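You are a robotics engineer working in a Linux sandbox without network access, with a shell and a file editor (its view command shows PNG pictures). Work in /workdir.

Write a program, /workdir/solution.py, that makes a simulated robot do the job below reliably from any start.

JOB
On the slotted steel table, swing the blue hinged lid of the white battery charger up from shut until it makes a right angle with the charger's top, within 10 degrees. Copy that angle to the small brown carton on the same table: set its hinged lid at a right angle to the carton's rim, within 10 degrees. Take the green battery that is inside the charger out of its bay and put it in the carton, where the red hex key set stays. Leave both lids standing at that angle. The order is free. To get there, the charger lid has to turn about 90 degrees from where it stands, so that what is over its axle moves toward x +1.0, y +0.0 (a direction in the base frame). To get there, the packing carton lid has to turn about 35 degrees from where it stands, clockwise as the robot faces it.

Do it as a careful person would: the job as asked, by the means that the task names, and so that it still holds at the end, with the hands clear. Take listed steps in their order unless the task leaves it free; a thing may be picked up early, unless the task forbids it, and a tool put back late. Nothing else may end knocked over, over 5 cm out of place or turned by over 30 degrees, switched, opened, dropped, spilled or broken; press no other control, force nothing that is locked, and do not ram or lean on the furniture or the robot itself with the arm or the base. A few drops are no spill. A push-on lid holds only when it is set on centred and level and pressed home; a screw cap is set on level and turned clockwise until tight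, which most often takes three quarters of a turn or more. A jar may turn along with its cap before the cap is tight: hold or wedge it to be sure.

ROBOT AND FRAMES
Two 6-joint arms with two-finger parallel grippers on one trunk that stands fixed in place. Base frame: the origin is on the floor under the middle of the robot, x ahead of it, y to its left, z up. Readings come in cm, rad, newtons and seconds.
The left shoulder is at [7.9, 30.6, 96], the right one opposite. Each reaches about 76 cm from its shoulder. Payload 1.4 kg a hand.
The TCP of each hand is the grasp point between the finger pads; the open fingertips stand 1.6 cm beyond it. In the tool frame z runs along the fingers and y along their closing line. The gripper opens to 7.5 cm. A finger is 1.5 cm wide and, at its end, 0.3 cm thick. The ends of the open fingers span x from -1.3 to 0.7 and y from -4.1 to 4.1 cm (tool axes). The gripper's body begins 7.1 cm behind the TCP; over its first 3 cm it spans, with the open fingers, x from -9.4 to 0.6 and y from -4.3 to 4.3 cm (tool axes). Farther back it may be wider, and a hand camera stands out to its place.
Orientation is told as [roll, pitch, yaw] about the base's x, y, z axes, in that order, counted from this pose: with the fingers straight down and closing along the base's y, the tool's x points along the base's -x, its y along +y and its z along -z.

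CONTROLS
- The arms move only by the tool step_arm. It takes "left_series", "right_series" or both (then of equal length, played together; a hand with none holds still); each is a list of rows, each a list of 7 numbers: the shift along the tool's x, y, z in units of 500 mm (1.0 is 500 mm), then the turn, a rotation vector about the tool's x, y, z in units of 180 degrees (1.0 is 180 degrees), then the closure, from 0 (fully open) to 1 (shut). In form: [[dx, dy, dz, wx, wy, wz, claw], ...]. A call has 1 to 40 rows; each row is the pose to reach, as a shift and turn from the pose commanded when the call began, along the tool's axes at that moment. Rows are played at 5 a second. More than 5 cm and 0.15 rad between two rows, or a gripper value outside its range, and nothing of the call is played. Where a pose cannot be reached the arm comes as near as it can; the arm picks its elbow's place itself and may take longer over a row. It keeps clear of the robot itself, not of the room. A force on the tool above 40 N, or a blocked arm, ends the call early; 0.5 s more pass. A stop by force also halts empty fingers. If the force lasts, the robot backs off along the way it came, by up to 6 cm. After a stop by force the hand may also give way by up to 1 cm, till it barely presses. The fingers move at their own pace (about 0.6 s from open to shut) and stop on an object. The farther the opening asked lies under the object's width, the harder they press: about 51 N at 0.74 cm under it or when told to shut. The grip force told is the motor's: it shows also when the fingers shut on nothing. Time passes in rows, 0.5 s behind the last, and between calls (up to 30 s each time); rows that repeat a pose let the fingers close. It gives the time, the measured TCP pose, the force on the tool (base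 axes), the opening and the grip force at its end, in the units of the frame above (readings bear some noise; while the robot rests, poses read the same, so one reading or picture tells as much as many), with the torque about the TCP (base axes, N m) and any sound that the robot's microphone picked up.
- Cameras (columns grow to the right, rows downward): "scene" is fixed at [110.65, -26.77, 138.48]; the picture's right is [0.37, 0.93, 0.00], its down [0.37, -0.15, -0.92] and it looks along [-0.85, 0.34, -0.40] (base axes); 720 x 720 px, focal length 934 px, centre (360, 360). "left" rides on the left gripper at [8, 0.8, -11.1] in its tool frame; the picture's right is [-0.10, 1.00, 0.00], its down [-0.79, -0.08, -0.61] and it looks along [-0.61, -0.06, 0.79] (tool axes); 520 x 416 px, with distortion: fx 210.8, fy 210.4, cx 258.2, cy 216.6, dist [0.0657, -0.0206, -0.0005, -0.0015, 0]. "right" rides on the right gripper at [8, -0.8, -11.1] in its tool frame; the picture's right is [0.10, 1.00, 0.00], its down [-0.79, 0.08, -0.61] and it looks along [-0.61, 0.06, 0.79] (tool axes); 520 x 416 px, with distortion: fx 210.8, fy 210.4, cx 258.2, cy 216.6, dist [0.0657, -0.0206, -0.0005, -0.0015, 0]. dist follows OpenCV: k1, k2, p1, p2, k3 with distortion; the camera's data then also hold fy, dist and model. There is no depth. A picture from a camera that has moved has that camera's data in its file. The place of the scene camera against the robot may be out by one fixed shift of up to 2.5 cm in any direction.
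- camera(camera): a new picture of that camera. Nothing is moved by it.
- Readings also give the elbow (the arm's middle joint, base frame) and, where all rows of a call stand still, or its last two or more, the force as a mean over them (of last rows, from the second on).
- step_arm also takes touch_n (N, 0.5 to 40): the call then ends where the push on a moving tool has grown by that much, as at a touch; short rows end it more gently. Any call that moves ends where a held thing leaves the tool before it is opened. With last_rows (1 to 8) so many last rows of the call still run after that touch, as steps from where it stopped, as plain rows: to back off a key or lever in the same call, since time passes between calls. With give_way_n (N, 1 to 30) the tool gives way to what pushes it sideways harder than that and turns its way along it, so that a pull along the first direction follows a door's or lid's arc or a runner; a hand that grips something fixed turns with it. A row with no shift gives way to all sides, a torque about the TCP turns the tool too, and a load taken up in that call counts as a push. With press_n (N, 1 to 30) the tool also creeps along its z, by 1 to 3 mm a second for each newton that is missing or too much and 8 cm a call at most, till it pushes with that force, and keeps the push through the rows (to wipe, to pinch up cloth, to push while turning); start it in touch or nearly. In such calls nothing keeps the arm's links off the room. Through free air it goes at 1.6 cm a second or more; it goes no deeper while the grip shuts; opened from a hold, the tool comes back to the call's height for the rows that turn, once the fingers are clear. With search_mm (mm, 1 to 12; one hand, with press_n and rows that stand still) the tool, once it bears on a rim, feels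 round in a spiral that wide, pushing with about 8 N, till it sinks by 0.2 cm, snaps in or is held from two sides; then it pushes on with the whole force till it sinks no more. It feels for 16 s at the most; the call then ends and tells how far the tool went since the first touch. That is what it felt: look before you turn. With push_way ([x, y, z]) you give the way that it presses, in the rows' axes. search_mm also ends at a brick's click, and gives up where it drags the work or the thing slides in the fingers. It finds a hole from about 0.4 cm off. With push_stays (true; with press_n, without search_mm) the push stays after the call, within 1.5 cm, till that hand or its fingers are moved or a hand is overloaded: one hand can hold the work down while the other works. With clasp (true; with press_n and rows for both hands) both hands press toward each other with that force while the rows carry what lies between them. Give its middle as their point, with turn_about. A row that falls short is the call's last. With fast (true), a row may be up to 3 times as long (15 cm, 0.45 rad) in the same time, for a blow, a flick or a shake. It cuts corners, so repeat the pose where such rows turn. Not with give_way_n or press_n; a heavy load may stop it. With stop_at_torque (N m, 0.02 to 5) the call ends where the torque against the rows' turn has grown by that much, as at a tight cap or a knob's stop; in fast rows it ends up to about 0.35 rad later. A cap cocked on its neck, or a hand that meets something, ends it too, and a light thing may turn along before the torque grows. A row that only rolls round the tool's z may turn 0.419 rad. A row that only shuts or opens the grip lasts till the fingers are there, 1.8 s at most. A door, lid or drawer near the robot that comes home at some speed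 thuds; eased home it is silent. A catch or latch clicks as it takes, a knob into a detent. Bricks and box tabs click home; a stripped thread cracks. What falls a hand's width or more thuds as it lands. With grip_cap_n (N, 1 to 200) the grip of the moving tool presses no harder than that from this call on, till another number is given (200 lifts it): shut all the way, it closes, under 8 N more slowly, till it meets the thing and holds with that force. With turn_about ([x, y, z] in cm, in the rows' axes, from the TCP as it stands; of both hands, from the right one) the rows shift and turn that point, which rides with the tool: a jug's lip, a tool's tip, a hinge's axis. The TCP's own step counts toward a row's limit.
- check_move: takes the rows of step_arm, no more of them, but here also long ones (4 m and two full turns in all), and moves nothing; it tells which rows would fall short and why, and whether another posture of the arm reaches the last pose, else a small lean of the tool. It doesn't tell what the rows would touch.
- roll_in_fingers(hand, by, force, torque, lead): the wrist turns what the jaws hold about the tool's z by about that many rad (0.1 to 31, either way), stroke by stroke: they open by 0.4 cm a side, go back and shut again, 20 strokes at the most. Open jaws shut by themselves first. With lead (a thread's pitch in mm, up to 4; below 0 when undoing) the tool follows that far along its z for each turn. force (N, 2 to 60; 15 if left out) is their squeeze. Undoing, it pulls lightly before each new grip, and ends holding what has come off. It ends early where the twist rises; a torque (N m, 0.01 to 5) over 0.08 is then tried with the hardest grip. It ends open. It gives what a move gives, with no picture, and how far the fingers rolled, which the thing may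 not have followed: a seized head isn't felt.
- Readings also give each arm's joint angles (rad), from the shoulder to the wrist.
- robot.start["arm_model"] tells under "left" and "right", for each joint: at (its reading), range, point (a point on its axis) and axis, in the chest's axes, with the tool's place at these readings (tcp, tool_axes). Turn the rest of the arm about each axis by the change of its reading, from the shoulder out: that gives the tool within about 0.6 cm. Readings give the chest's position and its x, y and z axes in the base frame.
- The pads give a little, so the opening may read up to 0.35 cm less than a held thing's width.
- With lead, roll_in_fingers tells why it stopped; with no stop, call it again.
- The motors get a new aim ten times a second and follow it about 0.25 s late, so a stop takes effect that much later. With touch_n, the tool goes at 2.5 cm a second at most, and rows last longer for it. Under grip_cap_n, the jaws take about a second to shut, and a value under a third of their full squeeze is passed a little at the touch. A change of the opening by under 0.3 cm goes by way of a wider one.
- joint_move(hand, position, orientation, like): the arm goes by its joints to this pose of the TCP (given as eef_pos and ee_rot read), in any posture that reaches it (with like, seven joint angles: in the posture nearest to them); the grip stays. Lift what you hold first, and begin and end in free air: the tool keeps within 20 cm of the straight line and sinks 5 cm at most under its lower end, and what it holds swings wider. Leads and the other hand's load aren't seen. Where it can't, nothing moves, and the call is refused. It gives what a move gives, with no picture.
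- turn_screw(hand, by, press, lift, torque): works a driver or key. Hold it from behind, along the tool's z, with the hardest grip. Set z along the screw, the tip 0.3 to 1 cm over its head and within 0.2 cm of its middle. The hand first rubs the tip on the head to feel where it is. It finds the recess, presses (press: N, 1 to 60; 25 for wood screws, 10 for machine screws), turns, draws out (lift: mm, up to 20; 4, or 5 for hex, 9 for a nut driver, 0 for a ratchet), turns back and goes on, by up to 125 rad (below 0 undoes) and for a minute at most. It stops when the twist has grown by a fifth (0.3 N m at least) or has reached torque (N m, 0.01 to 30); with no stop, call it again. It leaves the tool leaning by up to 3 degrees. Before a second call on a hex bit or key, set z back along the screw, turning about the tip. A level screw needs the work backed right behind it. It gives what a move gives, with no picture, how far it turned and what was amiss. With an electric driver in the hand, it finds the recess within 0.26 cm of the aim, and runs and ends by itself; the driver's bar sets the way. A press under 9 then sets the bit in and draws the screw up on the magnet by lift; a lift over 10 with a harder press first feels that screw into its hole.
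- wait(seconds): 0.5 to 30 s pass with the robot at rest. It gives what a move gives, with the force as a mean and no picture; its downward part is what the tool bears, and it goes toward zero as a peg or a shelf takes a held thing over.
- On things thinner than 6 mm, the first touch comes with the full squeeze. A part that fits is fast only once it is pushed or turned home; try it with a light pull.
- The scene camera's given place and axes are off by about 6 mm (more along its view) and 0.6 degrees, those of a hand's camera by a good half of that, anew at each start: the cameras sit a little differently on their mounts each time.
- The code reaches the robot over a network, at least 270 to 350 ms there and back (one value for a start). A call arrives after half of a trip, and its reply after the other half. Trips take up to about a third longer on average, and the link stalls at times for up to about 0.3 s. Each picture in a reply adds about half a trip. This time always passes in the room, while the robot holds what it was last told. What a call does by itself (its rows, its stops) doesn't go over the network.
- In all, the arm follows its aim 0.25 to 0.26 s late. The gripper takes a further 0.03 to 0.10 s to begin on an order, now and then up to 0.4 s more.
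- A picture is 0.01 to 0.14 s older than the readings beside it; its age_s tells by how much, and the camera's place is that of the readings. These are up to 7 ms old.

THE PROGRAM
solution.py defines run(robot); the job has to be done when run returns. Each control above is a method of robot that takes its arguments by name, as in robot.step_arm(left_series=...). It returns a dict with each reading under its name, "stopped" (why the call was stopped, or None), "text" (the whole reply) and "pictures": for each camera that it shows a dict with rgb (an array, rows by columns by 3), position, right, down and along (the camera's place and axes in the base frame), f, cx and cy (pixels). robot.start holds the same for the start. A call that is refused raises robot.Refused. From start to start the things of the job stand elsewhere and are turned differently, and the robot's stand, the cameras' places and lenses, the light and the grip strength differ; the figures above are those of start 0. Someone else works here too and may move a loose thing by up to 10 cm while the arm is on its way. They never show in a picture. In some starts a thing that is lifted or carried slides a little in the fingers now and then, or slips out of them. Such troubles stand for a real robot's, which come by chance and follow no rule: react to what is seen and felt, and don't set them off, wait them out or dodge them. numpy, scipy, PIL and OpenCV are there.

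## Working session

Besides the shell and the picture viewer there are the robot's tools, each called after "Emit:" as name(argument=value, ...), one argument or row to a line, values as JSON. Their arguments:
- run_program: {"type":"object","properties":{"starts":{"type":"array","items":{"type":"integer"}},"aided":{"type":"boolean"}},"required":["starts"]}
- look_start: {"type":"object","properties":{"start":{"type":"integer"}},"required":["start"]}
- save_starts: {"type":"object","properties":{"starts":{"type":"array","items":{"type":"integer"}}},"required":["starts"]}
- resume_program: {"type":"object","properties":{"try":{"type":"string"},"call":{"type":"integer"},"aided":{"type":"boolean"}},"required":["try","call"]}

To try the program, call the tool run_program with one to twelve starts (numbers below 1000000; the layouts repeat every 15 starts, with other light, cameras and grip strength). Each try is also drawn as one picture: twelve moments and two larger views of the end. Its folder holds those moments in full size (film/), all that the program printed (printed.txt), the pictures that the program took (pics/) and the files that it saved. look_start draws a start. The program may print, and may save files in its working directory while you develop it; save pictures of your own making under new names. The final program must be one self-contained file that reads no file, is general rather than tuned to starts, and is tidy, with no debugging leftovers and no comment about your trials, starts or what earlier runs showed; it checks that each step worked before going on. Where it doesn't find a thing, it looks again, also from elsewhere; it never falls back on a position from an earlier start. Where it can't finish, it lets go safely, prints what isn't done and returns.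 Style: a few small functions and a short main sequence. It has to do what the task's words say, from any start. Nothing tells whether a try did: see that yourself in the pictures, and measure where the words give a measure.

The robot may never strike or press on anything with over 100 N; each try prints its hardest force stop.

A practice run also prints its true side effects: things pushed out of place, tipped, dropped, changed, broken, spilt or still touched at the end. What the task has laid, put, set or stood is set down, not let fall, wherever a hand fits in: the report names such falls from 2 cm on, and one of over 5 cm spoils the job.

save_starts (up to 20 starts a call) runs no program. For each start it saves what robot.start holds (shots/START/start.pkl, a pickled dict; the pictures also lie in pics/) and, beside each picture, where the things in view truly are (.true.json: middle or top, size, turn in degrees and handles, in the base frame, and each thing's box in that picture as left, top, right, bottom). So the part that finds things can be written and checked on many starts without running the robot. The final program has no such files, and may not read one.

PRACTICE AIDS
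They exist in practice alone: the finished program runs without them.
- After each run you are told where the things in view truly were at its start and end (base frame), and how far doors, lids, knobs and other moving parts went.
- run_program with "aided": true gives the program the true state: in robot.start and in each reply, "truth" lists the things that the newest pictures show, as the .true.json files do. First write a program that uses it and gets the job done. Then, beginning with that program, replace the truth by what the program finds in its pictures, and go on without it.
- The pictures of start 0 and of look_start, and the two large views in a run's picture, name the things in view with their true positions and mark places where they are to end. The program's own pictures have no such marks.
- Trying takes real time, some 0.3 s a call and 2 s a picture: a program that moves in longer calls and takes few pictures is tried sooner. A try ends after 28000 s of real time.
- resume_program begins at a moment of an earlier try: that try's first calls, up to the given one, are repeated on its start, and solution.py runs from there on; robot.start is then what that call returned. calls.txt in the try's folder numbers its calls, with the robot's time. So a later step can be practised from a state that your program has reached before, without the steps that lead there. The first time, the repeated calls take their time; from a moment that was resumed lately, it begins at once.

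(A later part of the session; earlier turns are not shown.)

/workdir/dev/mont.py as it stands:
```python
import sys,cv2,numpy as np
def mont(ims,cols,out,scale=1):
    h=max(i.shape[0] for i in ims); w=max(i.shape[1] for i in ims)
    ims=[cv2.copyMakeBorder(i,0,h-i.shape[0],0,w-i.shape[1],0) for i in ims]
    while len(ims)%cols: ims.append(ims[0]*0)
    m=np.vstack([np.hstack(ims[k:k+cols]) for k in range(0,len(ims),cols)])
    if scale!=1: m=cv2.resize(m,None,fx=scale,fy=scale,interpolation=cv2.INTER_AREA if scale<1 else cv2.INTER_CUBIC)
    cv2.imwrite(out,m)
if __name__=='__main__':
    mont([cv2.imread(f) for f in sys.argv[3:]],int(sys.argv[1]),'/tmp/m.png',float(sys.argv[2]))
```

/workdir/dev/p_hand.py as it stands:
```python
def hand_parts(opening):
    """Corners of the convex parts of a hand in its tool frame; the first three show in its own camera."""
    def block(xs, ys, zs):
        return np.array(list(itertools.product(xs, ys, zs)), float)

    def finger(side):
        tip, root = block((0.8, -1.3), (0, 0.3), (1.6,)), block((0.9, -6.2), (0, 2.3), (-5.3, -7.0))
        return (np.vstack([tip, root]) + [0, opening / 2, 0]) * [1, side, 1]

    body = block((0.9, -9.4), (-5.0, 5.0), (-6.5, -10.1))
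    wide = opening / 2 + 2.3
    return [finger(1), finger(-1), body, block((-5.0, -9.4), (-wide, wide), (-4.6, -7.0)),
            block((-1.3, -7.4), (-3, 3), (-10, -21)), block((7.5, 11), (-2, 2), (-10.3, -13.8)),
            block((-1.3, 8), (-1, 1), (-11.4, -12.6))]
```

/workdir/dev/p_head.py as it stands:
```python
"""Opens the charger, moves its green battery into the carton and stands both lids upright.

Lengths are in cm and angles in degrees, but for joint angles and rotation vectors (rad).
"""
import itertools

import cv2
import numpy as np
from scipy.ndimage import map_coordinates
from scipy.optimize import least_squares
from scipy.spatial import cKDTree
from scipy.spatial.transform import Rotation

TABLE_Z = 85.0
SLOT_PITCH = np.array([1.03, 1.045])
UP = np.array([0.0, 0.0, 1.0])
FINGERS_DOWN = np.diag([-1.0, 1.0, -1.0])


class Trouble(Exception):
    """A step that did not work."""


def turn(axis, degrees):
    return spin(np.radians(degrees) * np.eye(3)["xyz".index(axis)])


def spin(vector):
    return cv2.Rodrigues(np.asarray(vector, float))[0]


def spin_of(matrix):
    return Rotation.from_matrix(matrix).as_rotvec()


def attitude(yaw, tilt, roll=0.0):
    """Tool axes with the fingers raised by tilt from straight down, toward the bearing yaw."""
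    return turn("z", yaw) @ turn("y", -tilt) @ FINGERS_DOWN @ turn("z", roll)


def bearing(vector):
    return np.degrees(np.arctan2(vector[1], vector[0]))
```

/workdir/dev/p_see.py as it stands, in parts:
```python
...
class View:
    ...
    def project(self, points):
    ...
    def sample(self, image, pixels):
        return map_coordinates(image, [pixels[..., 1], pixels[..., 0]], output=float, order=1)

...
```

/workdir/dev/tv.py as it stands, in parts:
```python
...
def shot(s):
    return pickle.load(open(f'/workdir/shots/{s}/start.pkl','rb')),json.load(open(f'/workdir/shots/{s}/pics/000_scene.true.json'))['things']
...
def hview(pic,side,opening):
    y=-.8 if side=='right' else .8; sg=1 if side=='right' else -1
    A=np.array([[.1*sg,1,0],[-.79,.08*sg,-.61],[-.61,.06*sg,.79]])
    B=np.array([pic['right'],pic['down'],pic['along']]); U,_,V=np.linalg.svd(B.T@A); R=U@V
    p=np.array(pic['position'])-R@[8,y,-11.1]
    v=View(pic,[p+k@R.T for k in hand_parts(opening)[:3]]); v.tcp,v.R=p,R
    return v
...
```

View /tmp/m.png

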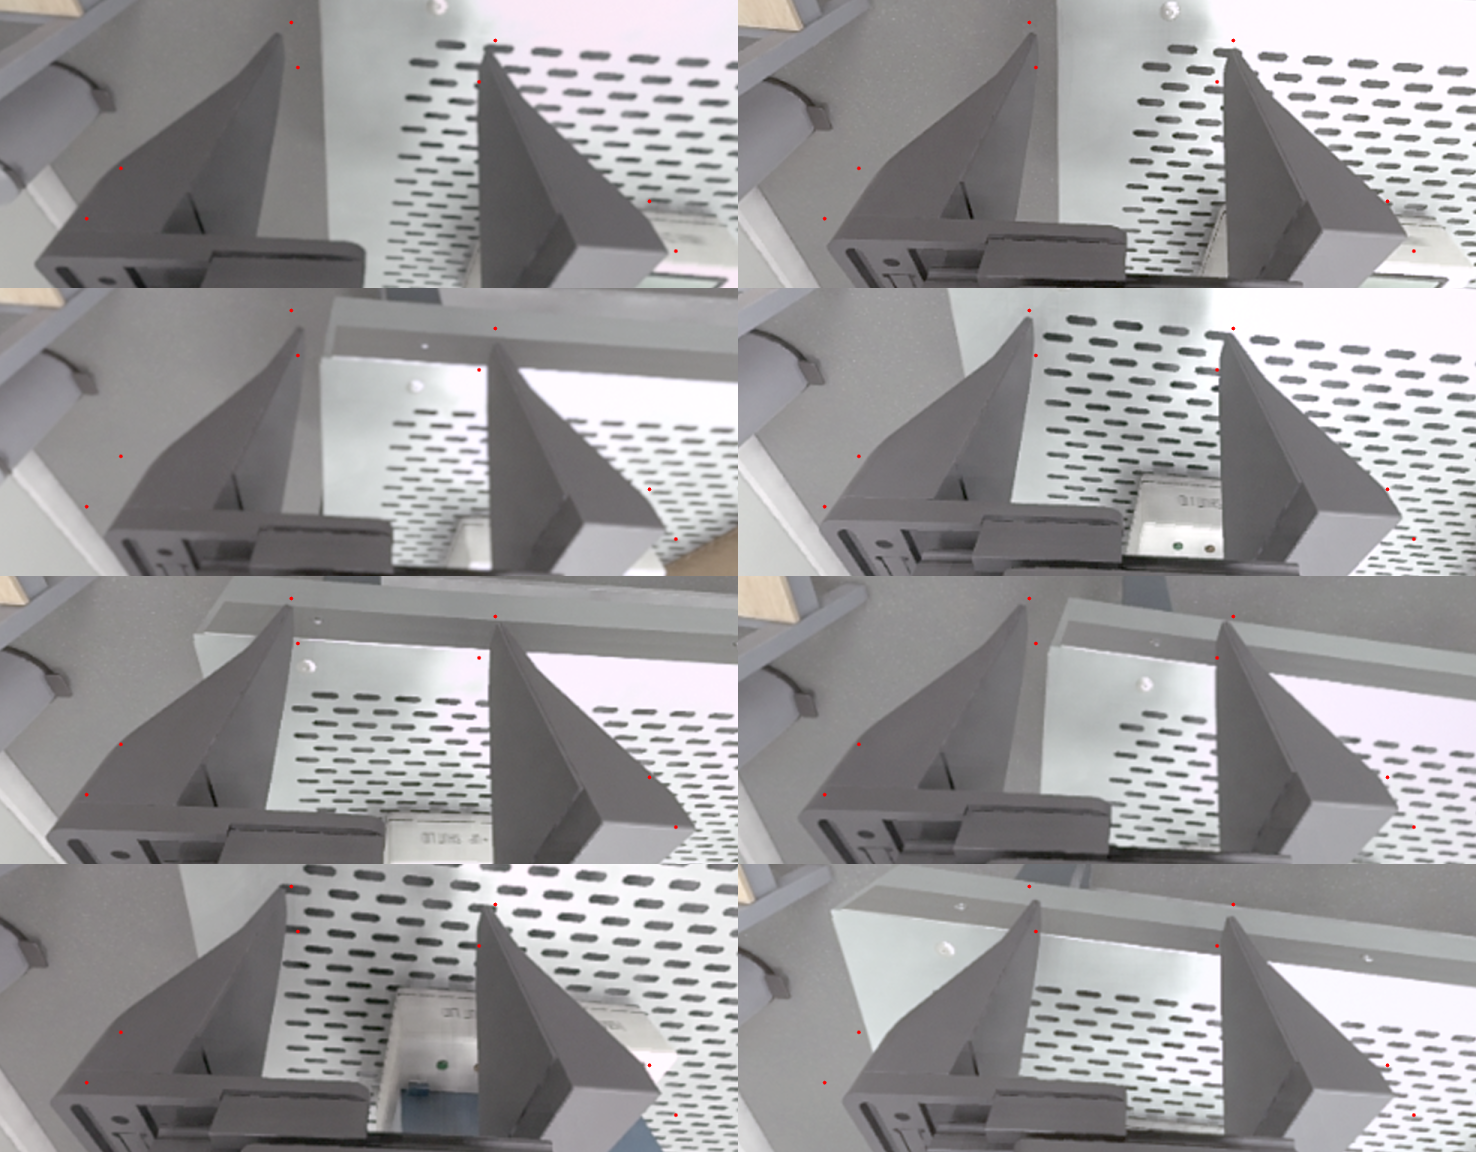

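```bash
cd /workdir/dev; cat > fing.py <<'E'
from tv import *
from scipy.optimize import least_squares
from scipy.sparse import lil_matrix
EDG=np.array([(0.35,0.25,1.5),(0.6,0.5,-0.8),(0.86,2.2,-5.5),(-4.6,0,-3.0),(-1.3,0,1.4),(0.3,0,1.5)])
SEG=[(0,1,5),(1,2,16),(3,4,12),(4,5,3)]
def pts(E,op):
    P=[];D=[]
    for sg in(1,-1):
        F=(E+[0,op/2,0])*[1,sg,1]
        for a,b,n in SEG:
            t=(np.arange(n)+.5)/n; P.append(F[a]+t[:,None]*(F[b]-F[a])); D.append(np.tile((F[b]-F[a])*sg,(n,1)))
    return np.vstack(P),np.vstack(D)
def geom(v,E,sh,rv=np.zeros(3)):
    P,D=pts(E,7.51); c=v.R.T@(v.origin-v.tcp); W=v.tcp+((P-sh-c)@spin(rv).T+c)@v.R.T; px=v.project(W); n=(v.project(W+1e-3*D@v.R.T)-px)[:,::-1]*[1,-1]
    return px,n/np.linalg.norm(n,axis=1,keepdims=True),W
def search(v,E):
    px,n,W=geom(v,E,np.zeros(3)); g=np.log(v.rgb[...,1]+10); best=np.zeros(3)
    for step,cnt,w in((.15,8,3),(.05,4,1.5),(.02,3,1)):
        G=best+step*np.array(list(itertools.product(range(-cnt,cnt+1),repeat=3)))
        p=v.project(W[None]-(G@v.R.T)[:,None]); sc=np.tanh((v.sample(g,p+w*n)-v.sample(g,p-w*n))/.3).mean(1); best=G[sc.argmax()]
    return best,sc.max()
if __name__=='__main__':
    V=[hview(shot(s)[0]['pictures'][side],side,7.5) for s in range(35) for side in('right','left')]
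    E=EDG.copy()
    for it in range(3):
        S=[search(v,E) for v in V]; print(np.mean([s[0] for s in S],0),np.std([s[0] for s in S],0),np.sort([s[1] for s in S])[::10]); obs=[]
        for v,(sh,sc) in zip(V,S):
            px,n,_=geom(v,E,sh); t=np.arange(-3,3.1,.2); g=v.rgb[...,1]; L=px[:,None]+t[:,None]*n[:,None]
            d=v.sample(g,L+.7*n[:,None])-v.sample(g,L-.7*n[:,None]); k=d.argmax(1); ok=(d.max(1)>6)&(k>0)&(k<len(t)-1); obs.append((ok,n,px+t[k][:,None]*n))
        def res(z):
            F=z[:18].reshape(6,3); Q=z[18:].reshape(-1,6)
            r=[(((geom(v,F,q[:3],q[3:]/20)[0]-t)*n).sum(1))[ok] for v,q,(ok,n,t) in zip(V,Q,obs)]
            return np.concatenate(r+[(F-EDG).ravel()*np.array([1,1,1]*3+[.5,100,30]+[1,100,1]*2),(Q*[1,1,1,5,5,5]).ravel(),Q.mean(0)*300])
        z=np.r_[E.ravel(),np.array([np.r_[s[0],0,0,0] for s in S]).ravel()]
        r=least_squares(res,z,loss='soft_l1',f_scale=.5,max_nfev=6) if False else None
        # Gauss-Newton with block-wise differences
        for gn in range(4):
            r0=res(z); Jm=np.zeros((len(r0),len(z))); off=np.r_[0,np.cumsum([o[0].sum() for o in obs])]
            for k in range(18): d=z*0; d[k]=1e-3; Jm[:,k]=(res(z+d)-r0)/1e-3
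            for k in range(6):
                d=z*0; d[18+k::6]=1e-3; c=(res(z+d)-r0)/1e-3
                for i in range(len(V)):
                    Jm[off[i]:off[i+1],18+6*i+k]=c[off[i]:off[i+1]]; Jm[off[-1]+18+6*i+k,18+6*i+k]=[1,1,1,5,5,5][k]; Jm[-6+k,18+6*i+k]=300/len(V)
            w=np.ones(len(r0)); w[:off[-1]]=1/(1+(r0[:off[-1]]/.7)**2); z=z-np.linalg.solve((Jm.T*w)@Jm,(Jm.T*w)@r0)
        E=z[:18].reshape(6,3); print(E.tolist().__repr__()[:0],np.round(E,2).tolist(),np.median(abs(r0[:off[-1]])),z[18:].reshape(-1,6).std(0))
    ims=[]
    for v in V[:12:3]:
        sh,sc=search(v,E); px,n,_=geom(v,E,sh); im=cv2.resize((255*np.clip(v.rgb/255,0,1)**.6).astype(np.uint8)[:,:,::-1],None,fx=2,fy=2,interpolation=cv2.INTER_CUBIC)
        for p,nn in zip(px,n): cv2.line(im,tuple(np.round(p*2+.5).astype(int)),tuple(np.round(p*2+.5+3*nn).astype(int)),(0,0,255))
        ims.append(im[340:620,140:880])
    mont(ims,2,'/tmp/m.png')
E
time python3 fing.py
```

```text
[-0.21  0.02  0.45] [0.34 0.2  0.4 ] [0.59 0.7  0.73 0.76 0.77 0.8  0.84]
 [[0.56, 0.21, 1.82], [0.81, 0.61, -1.47], [1.2, 2.45, -6.98], [-3.73, 0.01, -3.0], [-1.08, -0.01, 0.98], [0.13, 0.0, 1.65]] 0.16757169876514852 [0.32 0.2  0.36 0.06 0.06 0.04]
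[ 0.05  0.02 -0.08] [0.34 0.2  0.44] [0.54 0.68 0.73 0.76 0.78 0.8  0.84]
 [[0.59, 0.18, 1.83], [0.76, 0.64, -1.43], [1.14, 2.31, -6.5], [-3.79, 0.01, -3.0], [-1.03, -0.01, 1.05], [0.22, 0.0, 1.7]] 0.18266989819097149 [0.32 0.19 0.36 0.06 0.06 0.03]
[0.02 0.02 0.01] [0.34 0.2  0.4 ] [0.56 0.73 0.77 0.78 0.82 0.83 0.86]
 [[0.6, 0.13, 2.03], [0.77, 0.64, -1.46], [1.07, 2.21, -6.06], [-3.8, 0.01, -3.0], [-0.99, -0.01, 1.11], [0.26, 0.0, 1.66]] 0.1855959696638051 [0.32 0.19 0.36 0.06 0.06 0.03]
real	1m8.544s
user	1m0.310s
sys	0m5.929s
```

View /tmp/m.png

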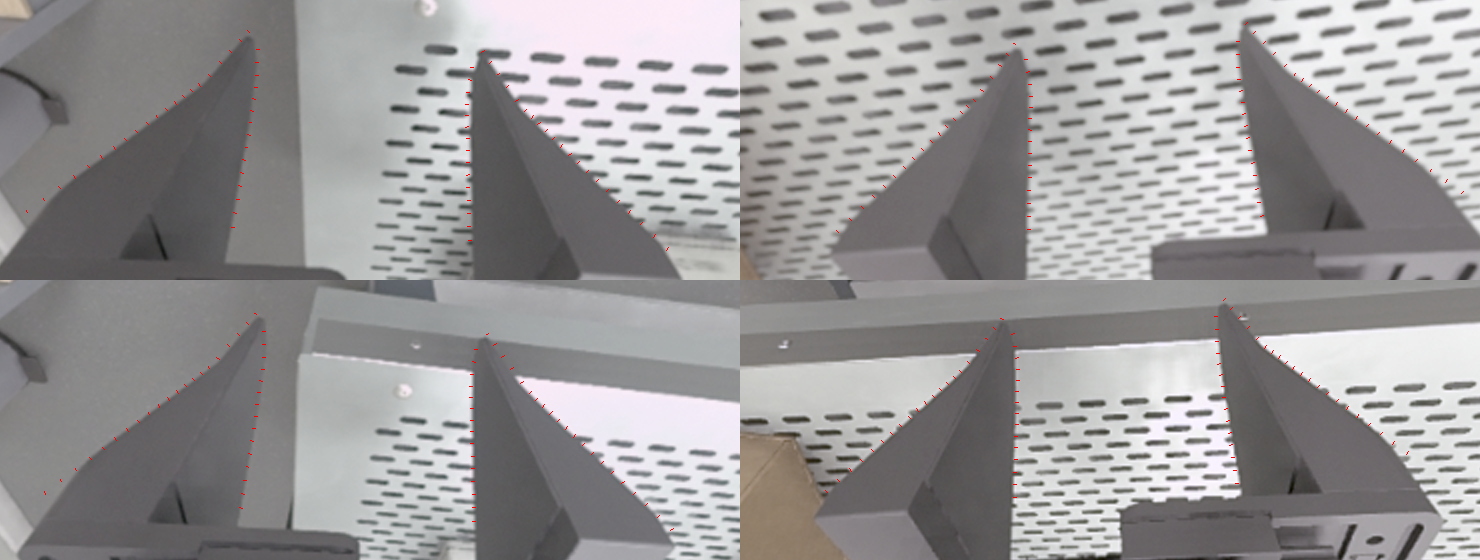

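```bash
cd /workdir; ls; ls dev; cat dev/p_head.py dev/p_shapes.py dev/p_see.py dev/p_hand.py
```

```text
dev
pics
runs
shots
solution.py
start0
calib.py
e1.py
e2.py
e3.py
fing.py
kin.py
lib0.py
lib1.py
mont.py
p_hand.py
p_head.py
p_see.py
p_shapes.py
tv.py
vis0.py
"""Opens the charger, moves its green battery into the carton and stands both lids upright.

Lengths are in cm and angles in degrees, but for joint angles and rotation vectors (rad).
"""
import itertools

import cv2
import numpy as np
from scipy.ndimage import map_coordinates
from scipy.optimize import least_squares
from scipy.spatial import cKDTree
from scipy.spatial.transform import Rotation

TABLE_Z = 85.0
SLOT_PITCH = np.array([1.03, 1.045])
UP = np.array([0.0, 0.0, 1.0])
FINGERS_DOWN = np.diag([-1.0, 1.0, -1.0])


class Trouble(Exception):
    """A step that did not work."""


def turn(axis, degrees):
    return spin(np.radians(degrees) * np.eye(3)["xyz".index(axis)])


def spin(vector):
    return cv2.Rodrigues(np.asarray(vector, float))[0]


def spin_of(matrix):
    return Rotation.from_matrix(matrix).as_rotvec()


def attitude(yaw, tilt, roll=0.0):
    """Tool axes with the fingers raised by tilt from straight down, toward the bearing yaw."""
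    return turn("z", yaw) @ turn("y", -tilt) @ FINGERS_DOWN @ turn("z", roll)


def bearing(vector):
    return np.degrees(np.arctan2(vector[1], vector[0]))


CHARGER = {
    "name": "charger", "colour": "blue", "hinge": 6.7,
    "body": [("white", (-10.05, 0.45), (-6.5, 6.5), (-6.7, -3.5)),
             ("white", (-1.0, 0.4), (-5.9, 5.9), (-3.5, -0.3)),
             ("white", (-0.25, 0.25), (-5.6, 5.6), (-0.25, 0.35)),
             ("dark", (-9.4, -7.3), (-0.3, 4.9), (-3.6, -3.45))],
    "lid": [("blue", (-6.6, 0.1), (-5.9, 5.9), (0.0, 0.25)),
            ("blue", (-6.6, -6.4), (-5.9, 5.9), (-3.45, 0.0)),
            ("blue", (-6.4, -1.1), (-5.9, -5.7), (-3.45, 0.0)),
            ("blue", (-6.4, -1.1), (5.7, 5.9), (-3.45, 0.0)),
            ("blue", (-8.2, -6.6), (-1.8, 1.8), (-0.05, 0.25)),
            ("blue", (-7.2, -6.6), (-5.6, -4.7), (-3.45, -3.2)),
            ("blue", (-7.2, -6.6), (4.7, 5.6), (-3.45, -3.2))],
}
CARTON = {
    "name": "carton", "colour": "brown", "hinge": 6.1,
    "body": [("brown", (-14.05, -0.05), (-11, 11), (-6.1, -5.8)),
             ("brown", (-14.05, -13.75), (-11, 11), (-6.1, -0.1)),
             ("brown", (-0.35, -0.05), (-11, 11), (-6.1, -0.1)),
             ("brown", (-14.05, -0.05), (-11, -10.7), (-6.1, -0.1)),
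             ("brown", (-14.05, -0.05), (10.7, 11), (-6.1, -0.1))],
    "lid": [("brown", (-14.05, 0.0), (-11, 11), (-0.1, 0.2)),
            ("brown", (-13.6, -13.4), (-10.4, 10.4), (-1.9, -0.1)),
            ("brown", (-15.6, -14.05), (-1.8, 1.8), (-0.1, 0.2))],
}


# ---------------------------------------------------------------- pictures

class View:
    """A white-balanced picture with its camera and its colour masks."""

    def __init__(self, picture, hidden=()):
        self.origin = np.array(picture["position"], float)
        self.axes = np.array([picture["right"], picture["down"], picture["along"]], float)
        f = picture["f"]
        self.lens = np.array([[f, 0, picture["cx"]], [0, picture.get("fy", f), picture["cy"]], [0, 0, 1]])
        self.dist = np.array(picture.get("dist", np.zeros(5)), float)
        rgb = picture["rgb"].astype(np.float32)
        some = rgb[::4, ::4].reshape(-1, 3)
        pale = some[(some.min(1) > 0.65 * some.max(1)) & (some.max(1) < 250) & (some.mean(1) > 100)]
        self.rgb = rgb / np.median(pale / pale[:, 1:2], 0) if len(pale) > 100 else rgb
        log = np.log(cv2.GaussianBlur(self.rgb, (0, 0), 0.7) + 3)
        red, blue = log[..., 0] - log[..., 1], log[..., 2] - log[..., 1]
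        self.masks = {
            "blue": (blue - red > 0.17) & (blue - red < 0.85) & (blue > 0.05) & (red < -0.04),
            "brown": (red > 0.11) & (red < 0.48) & (blue < -0.13) & (blue > -0.7) & (-blue > 0.72 * red),
            "red": (red > 0.55) & (blue > -0.45),
            "green": (red < -0.22) & (blue < -0.18),
            "dark": log[..., 1] < cv2.blur(log[..., 1], (9, 9)) - 0.15,
        }
        self.free = np.ones(red.shape, np.uint8)
        for corners in hidden:
            self.fill(self.free, corners, 0)
        self.free = cv2.erode(self.free, np.ones((9, 9), np.uint8))

    def project(self, points):
        p = (np.asarray(points, float) - self.origin) @ self.axes.T
        depth = np.maximum(p[..., 2], 0.3)
        x, y = p[..., 0] / depth, p[..., 1] / depth
        r2 = np.minimum(x * x + y * y, 2.6)
        k1, k2, p1, p2, k3 = self.dist
        gain = 1 + r2 * (k1 + r2 * (k2 + r2 * k3))
        u = x * gain + 2 * p1 * x * y + p2 * (r2 + 2 * x * x)
        v = y * gain + 2 * p2 * x * y + p1 * (r2 + 2 * y * y)
        return np.stack([u, v], -1) * np.diag(self.lens)[:2] + self.lens[:2, 2] - 0.5

    def rays(self, pixels):
        flat = np.asarray(pixels, float).reshape(-1, 1, 2) + 0.5
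        plain = cv2.undistortPoints(flat, self.lens, self.dist).reshape(-1, 2)
        rays = np.c_[plain, np.ones(len(plain))] @ self.axes
        return rays / np.linalg.norm(rays, axis=1, keepdims=True)

    def at_height(self, pixels, z):
        rays = self.rays(pixels)
        return self.origin + rays * ((z - self.origin[2]) / np.minimum(rays[:, 2], -0.02))[:, None]

    def fill(self, canvas, corners, value):
        """Paints the outline of a convex body."""
        pixels = np.clip(self.project(corners), -3000, 3000) * (canvas.shape[0] / self.rgb.shape[0])
        cv2.fillConvexPoly(canvas, cv2.convexHull(np.round(pixels * 8).astype(np.int32)), value, shift=3)

    def sample(self, image, pixels):
        return map_coordinates(image, [pixels[..., 1], pixels[..., 0]], output=float, order=1)

    def blobs(self, colour, least):
        """Pixels of each patch of a colour, the largest first."""
        mask = cv2.morphologyEx(self.masks[colour] * self.free, cv2.MORPH_OPEN, np.ones((3, 3), np.uint8))
        _, labels, stats, _ = cv2.connectedComponentsWithStats(mask)
        order = 1 + np.argsort(-stats[1:, cv2.CC_STAT_AREA])
        return [np.argwhere(labels == k)[:, ::-1] for k in order[:8] if stats[k, cv2.CC_STAT_AREA] >= least]


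def slot_rays(view):
    """Rays to the middles of the table's slots."""
    grey = cv2.GaussianBlur(view.rgb[..., 1], (0, 0), 0.6)
    steel = cv2.morphologyEx(grey, cv2.MORPH_CLOSE, np.ones((19, 19), np.uint8))
    _, labels, stats, middles = cv2.connectedComponentsWithStats(((grey < 0.62 * steel) & (steel > 80)).view(np.uint8))
    inner = cv2.erode(view.free, np.ones((3, 3), np.uint8), borderValue=0)
    whole = np.bincount(labels[inner == 0], minlength=len(stats)) == 0
    rays = view.rays(middles)
    steep = np.maximum(-rays[:, 2], 0.01)
    height = view.origin[2] - TABLE_Z
    area = stats[:, cv2.CC_STAT_AREA] * (height / view.lens[0, 0]) ** 2 * (rays @ view.axes[2] / steep) ** 3
    return rays[whole & (steep > 0.33) & (stats[:, cv2.CC_STAT_AREA] >= 8) & (area > 0.15) & (area < 1.6)]


def level(view, table_yaw):
    """The turn and the rise of the camera that make the table's slots a level, even grid; None if unclear."""
    rays = slot_rays(view)
    if len(rays) < 25:
        return None
    rays = rays[np.argsort(rays[:, 2])[:350]]
    to_grid = turn("z", table_yaw)[:2, :2] / SLOT_PITCH @ [[0.5, 0.5], [0.5, -0.5]]

    def grid(fix):
        turned = rays @ spin(fix[:3]).T
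        return turned[:, :2] * ((view.origin[2] + fix[3] - TABLE_Z) / np.maximum(-turned[:, 2:], 0.05)) @ to_grid

    def pairs_of(fix, count):
        spots = grid(fix)
        return cKDTree(spots).query(spots, count + 1)[1][:, 1:]

    def misfit(fix, pairs):
        spots = grid(fix)
        steps = spots[pairs] - spots[:, None]
        return (steps - np.round(steps)).ravel()

    leans, pairs = np.radians([-10, -5, 0, 5, 10]), pairs_of(np.zeros(4), 4)
    tries = [np.array([a, b, 0, z]) for a in leans for b in leans for z in (-3, -1.5, 0, 1.5, 3)]
    fix = min(tries, key=lambda fix: -np.cos(2 * np.pi * misfit(fix, pairs)).sum())
    for count, scale in ((4, 0.1), (8, 0.05), (20, 0.04)):
        pairs = pairs_of(fix, count)
        fix = least_squares(misfit, fix, args=(pairs,), loss="cauchy", f_scale=scale, x_scale=[1, 1, 1, 20]).x
    sure = np.mean(np.abs(misfit(fix, pairs)) < 0.1) > 0.65 and np.linalg.norm(fix[:3]) < 0.28 and abs(fix[3]) < 5
    view.q=(len(rays),np.mean(np.abs(misfit(fix, pairs)) < 0.1)); view.misfit=misfit(fix,pairs); view.steps=(grid(fix)[pairs]-grid(fix)[:,None]).reshape(-1,2)
    return (spin(fix[:3]), fix[3]) if sure else None


# ---------------------------------------------------------------- things with a lid

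class Lidded:
    """A box with a hinged lid. Its frame lies on the hinge, y along it; the shut lid points to -x."""

    CORNERS = np.array(list(itertools.product((0, 1), repeat=3)))
    EDGES = [(a, a | bit) for a in range(8) for bit in (1, 2, 4) if not a & bit]

    def __init__(self, shape, place, axes, angle):
        self.shape, self.place, self.axes, self.angle = shape, np.array(place, float), axes, angle
        self.colours = np.array([part[0] for part in shape["body"] + shape["lid"]] + ["none"])
        self.spans = np.array([part[1:] for part in shape["body"] + shape["lid"]], float)
        self.on_lid = np.arange(len(self.spans)) >= len(shape["body"])

    def shifted(self, by):
        """A copy moved by (x, y, z, rotation vector, lid angle)."""
        return Lidded(self.shape, self.place + by[:3], spin(by[3:6]) @ self.axes, self.angle + by[6])

    def point(self, local, angle=0.0):
        return self.place + np.asarray(local, float) @ (self.axes @ turn("y", angle)).T

    def local(self, points):
        return (points - self.place) @ self.axes

    def part_axes(self):
        return np.where(self.on_lid[:, None, None], self.axes @ turn("y", self.angle), self.axes)

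    def corners(self):
        local = self.spans[:, None, :, 0] + self.CORNERS * np.diff(self.spans)[:, None, :, 0]
        return self.place + local @ self.part_axes().transpose(0, 2, 1)

    def cast(self, origin, rays):
        """The colour that each ray meets first, and how far off."""
        axes = self.part_axes()
        start, slope = (origin - self.place) @ axes, rays @ axes
        cuts = (self.spans - start[..., None])[:, None] / (slope[..., None] + 1e-12)
        enter, leave = cuts.min(3).max(2), cuts.max(3).min(2)
        reach = np.where((enter < leave) & (enter > 0), enter, np.inf)
        return self.colours[np.where(np.isfinite(reach.min(0)), reach.argmin(0), -1)], reach.min(0)

    def gap(self, points):
        """The least distance of any of the points from the box."""
        local = (points - self.place) @ self.part_axes()
        beyond = np.maximum(self.spans[:, None, :, 0] - local, local - self.spans[:, None, :, 1])
        return (np.linalg.norm(np.maximum(beyond, 0), axis=2) + np.minimum(beyond.max(2), 0)).min()


def outline(view, thing):
    """Points on the visible borders of the thing's colours, with their outward normals in the picture."""
    ends = thing.corners()[:, np.array(thing.EDGES)].reshape(-1, 2, 3)
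    counts = np.minimum(np.linalg.norm(np.diff(view.project(ends), axis=1)[:, 0], axis=1) // 5, 60).astype(int)
    edge = np.repeat(np.arange(len(ends)), counts)
    share = np.concatenate([(np.arange(n) + 0.7) / (n + 0.4) for n in counts])
    run = ends[edge, 1] - ends[edge, 0]
    points = ends[edge, 0] + share[:, None] * run
    pixels = view.project(points)
    keep = (view.sample(view.free, pixels) > 0.9) & ((points - view.origin) @ view.axes[2] > 2)
    if keep.sum() < 10:
        raise Trouble("it is out of the picture")
    edge, run, points, pixels = edge[keep], run[keep], points[keep], pixels[keep]
    normals = (view.project(points + 0.001 * run) - pixels)[:, ::-1] * [1, -1]
    normals /= np.linalg.norm(normals, axis=1, keepdims=True)
    far = np.linalg.norm(points - view.origin, axis=1)
    keep = thing.cast(view.origin, (points - view.origin) / far[:, None])[1] > far - 0.05
    plus, minus = (thing.cast(view.origin, view.rays(pixels + side * normals))[0] for side in (0.4, -0.4))
    flip = np.isin(plus, list(view.masks))
    keep &= flip != np.isin(minus, list(view.masks))
    normals[flip] *= -1
    colours = np.where(flip, plus, minus)
    keep &= thing.cast(view.origin, view.rays(pixels - 2.5 * normals))[0] == colours
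    keep &= thing.cast(view.origin, view.rays(pixels + 2.5 * normals))[0] != colours
    return points[keep], normals[keep], colours[keep], thing.on_lid[edge[keep] // 12]


def borders(view, pixels, normals, colours, reach):
    """How far out along each normal the colour ends in the picture; nan where it does not."""
    steps = np.arange(-reach - 4, reach + 4.1, 0.5)
    line = pixels[:, None] + steps[:, None] * normals[:, None]
    rgb = np.stack([view.sample(view.rgb[..., c], line) for c in range(3)], -1)
    match = np.zeros(line.shape[:2])
    for colour in set(colours):
        match[colours == colour] = view.sample(view.masks[colour].view(np.uint8), line[colours == colour])
    free = view.sample(view.free, line)
    k = np.arange(8, len(steps) - 8)
    contrast = np.linalg.norm(rgb[:, k + 1] - rgb[:, k - 1], axis=2)
    inside = np.maximum.reduce([match[:, k - j] for j in (2, 4, 6)])
    outside = np.mean([match[:, k + j] for j in (4, 6, 8)], axis=0)
    score = np.sqrt(contrast) * inside * (1 - outside) * np.minimum(free[:, k + 4], free[:, k - 4])
    score *= (contrast >= np.roll(contrast, 1, 1)) & (contrast > np.roll(contrast, -1, 1))
    best = 1 + np.argmax((score / (1 + (steps[k] / reach) ** 2))[:, 1:-1], axis=1)
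    rows = np.arange(len(best))
    before, peak, after = (contrast[rows, best + j] for j in (-1, 0, 1))
    offsets = steps[k][best] + 0.25 * (after - before) / np.maximum(2 * peak - before - after, 1e-6)
    return np.where(score[rows, best] > 0.8, offsets, np.nan)


def snap_to(view, thing, slack, reaches=(14, 10, 7, 5, 3, 3, 2)):
    """Lays the thing's outline on the picture. Slack: how far each of its seven numbers may be off."""
    weights, total = 3 / np.array(slack, float), np.zeros(7)
    for reach in reaches:
        points, normals, colours, on_lid = outline(view, thing)
        pixels = view.project(points)
        offsets = borders(view, pixels, normals, colours, reach)
        found = np.isfinite(offsets)
        if found.sum() < 15:
            raise Trouble("its outline is not there")
        arm = points - thing.place
        motions = [np.broadcast_to(a, arm.shape) for a in np.eye(3)] + [np.cross(a, arm) for a in np.eye(3)]
        motions.append(np.radians(np.cross(thing.axes[:, 1], arm)) * on_lid[:, None])
        slopes = np.stack([((view.project(points + 1e-4 * m) - pixels) * normals).sum(1) * 1e4 for m in motions], 1)
        a, b, step = slopes[found], offsets[found], np.zeros(7)
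        for _ in range(5):
            trust = 1 / (1 + ((b - a @ step) / (0.35 * reach)) ** 2)
            step = np.linalg.solve((a.T * trust) @ a + np.diag(weights ** 2), (a.T * trust) @ b - weights ** 2 * total)
        thing, total = thing.shifted(step), total + step
    thing.support = float(np.sum(np.abs(b - a @ step) < 1.2) / len(points))
    thing.seen = len(b)
    return thing


def hand_parts(opening):
    """Corners of the convex parts of a hand in its tool frame; the first three show in its own camera."""
    def block(xs, ys, zs):
        return np.array(list(itertools.product(xs, ys, zs)), float)

    def finger(side):
        tip, root = block((0.8, -1.3), (0, 0.3), (1.6,)), block((0.9, -6.2), (0, 2.3), (-5.3, -7.0))
        return (np.vstack([tip, root]) + [0, opening / 2, 0]) * [1, side, 1]

    body = block((0.9, -9.4), (-5.0, 5.0), (-6.5, -10.1))
    wide = opening / 2 + 2.3
    return [finger(1), finger(-1), body, block((-5.0, -9.4), (-wide, wide), (-4.6, -7.0)),
            block((-1.3, -7.4), (-3, 3), (-10, -21)), block((7.5, 11), (-2, 2), (-10.3, -13.8)),
            block((-1.3, 8), (-1, 1), (-11.4, -12.6))]
```

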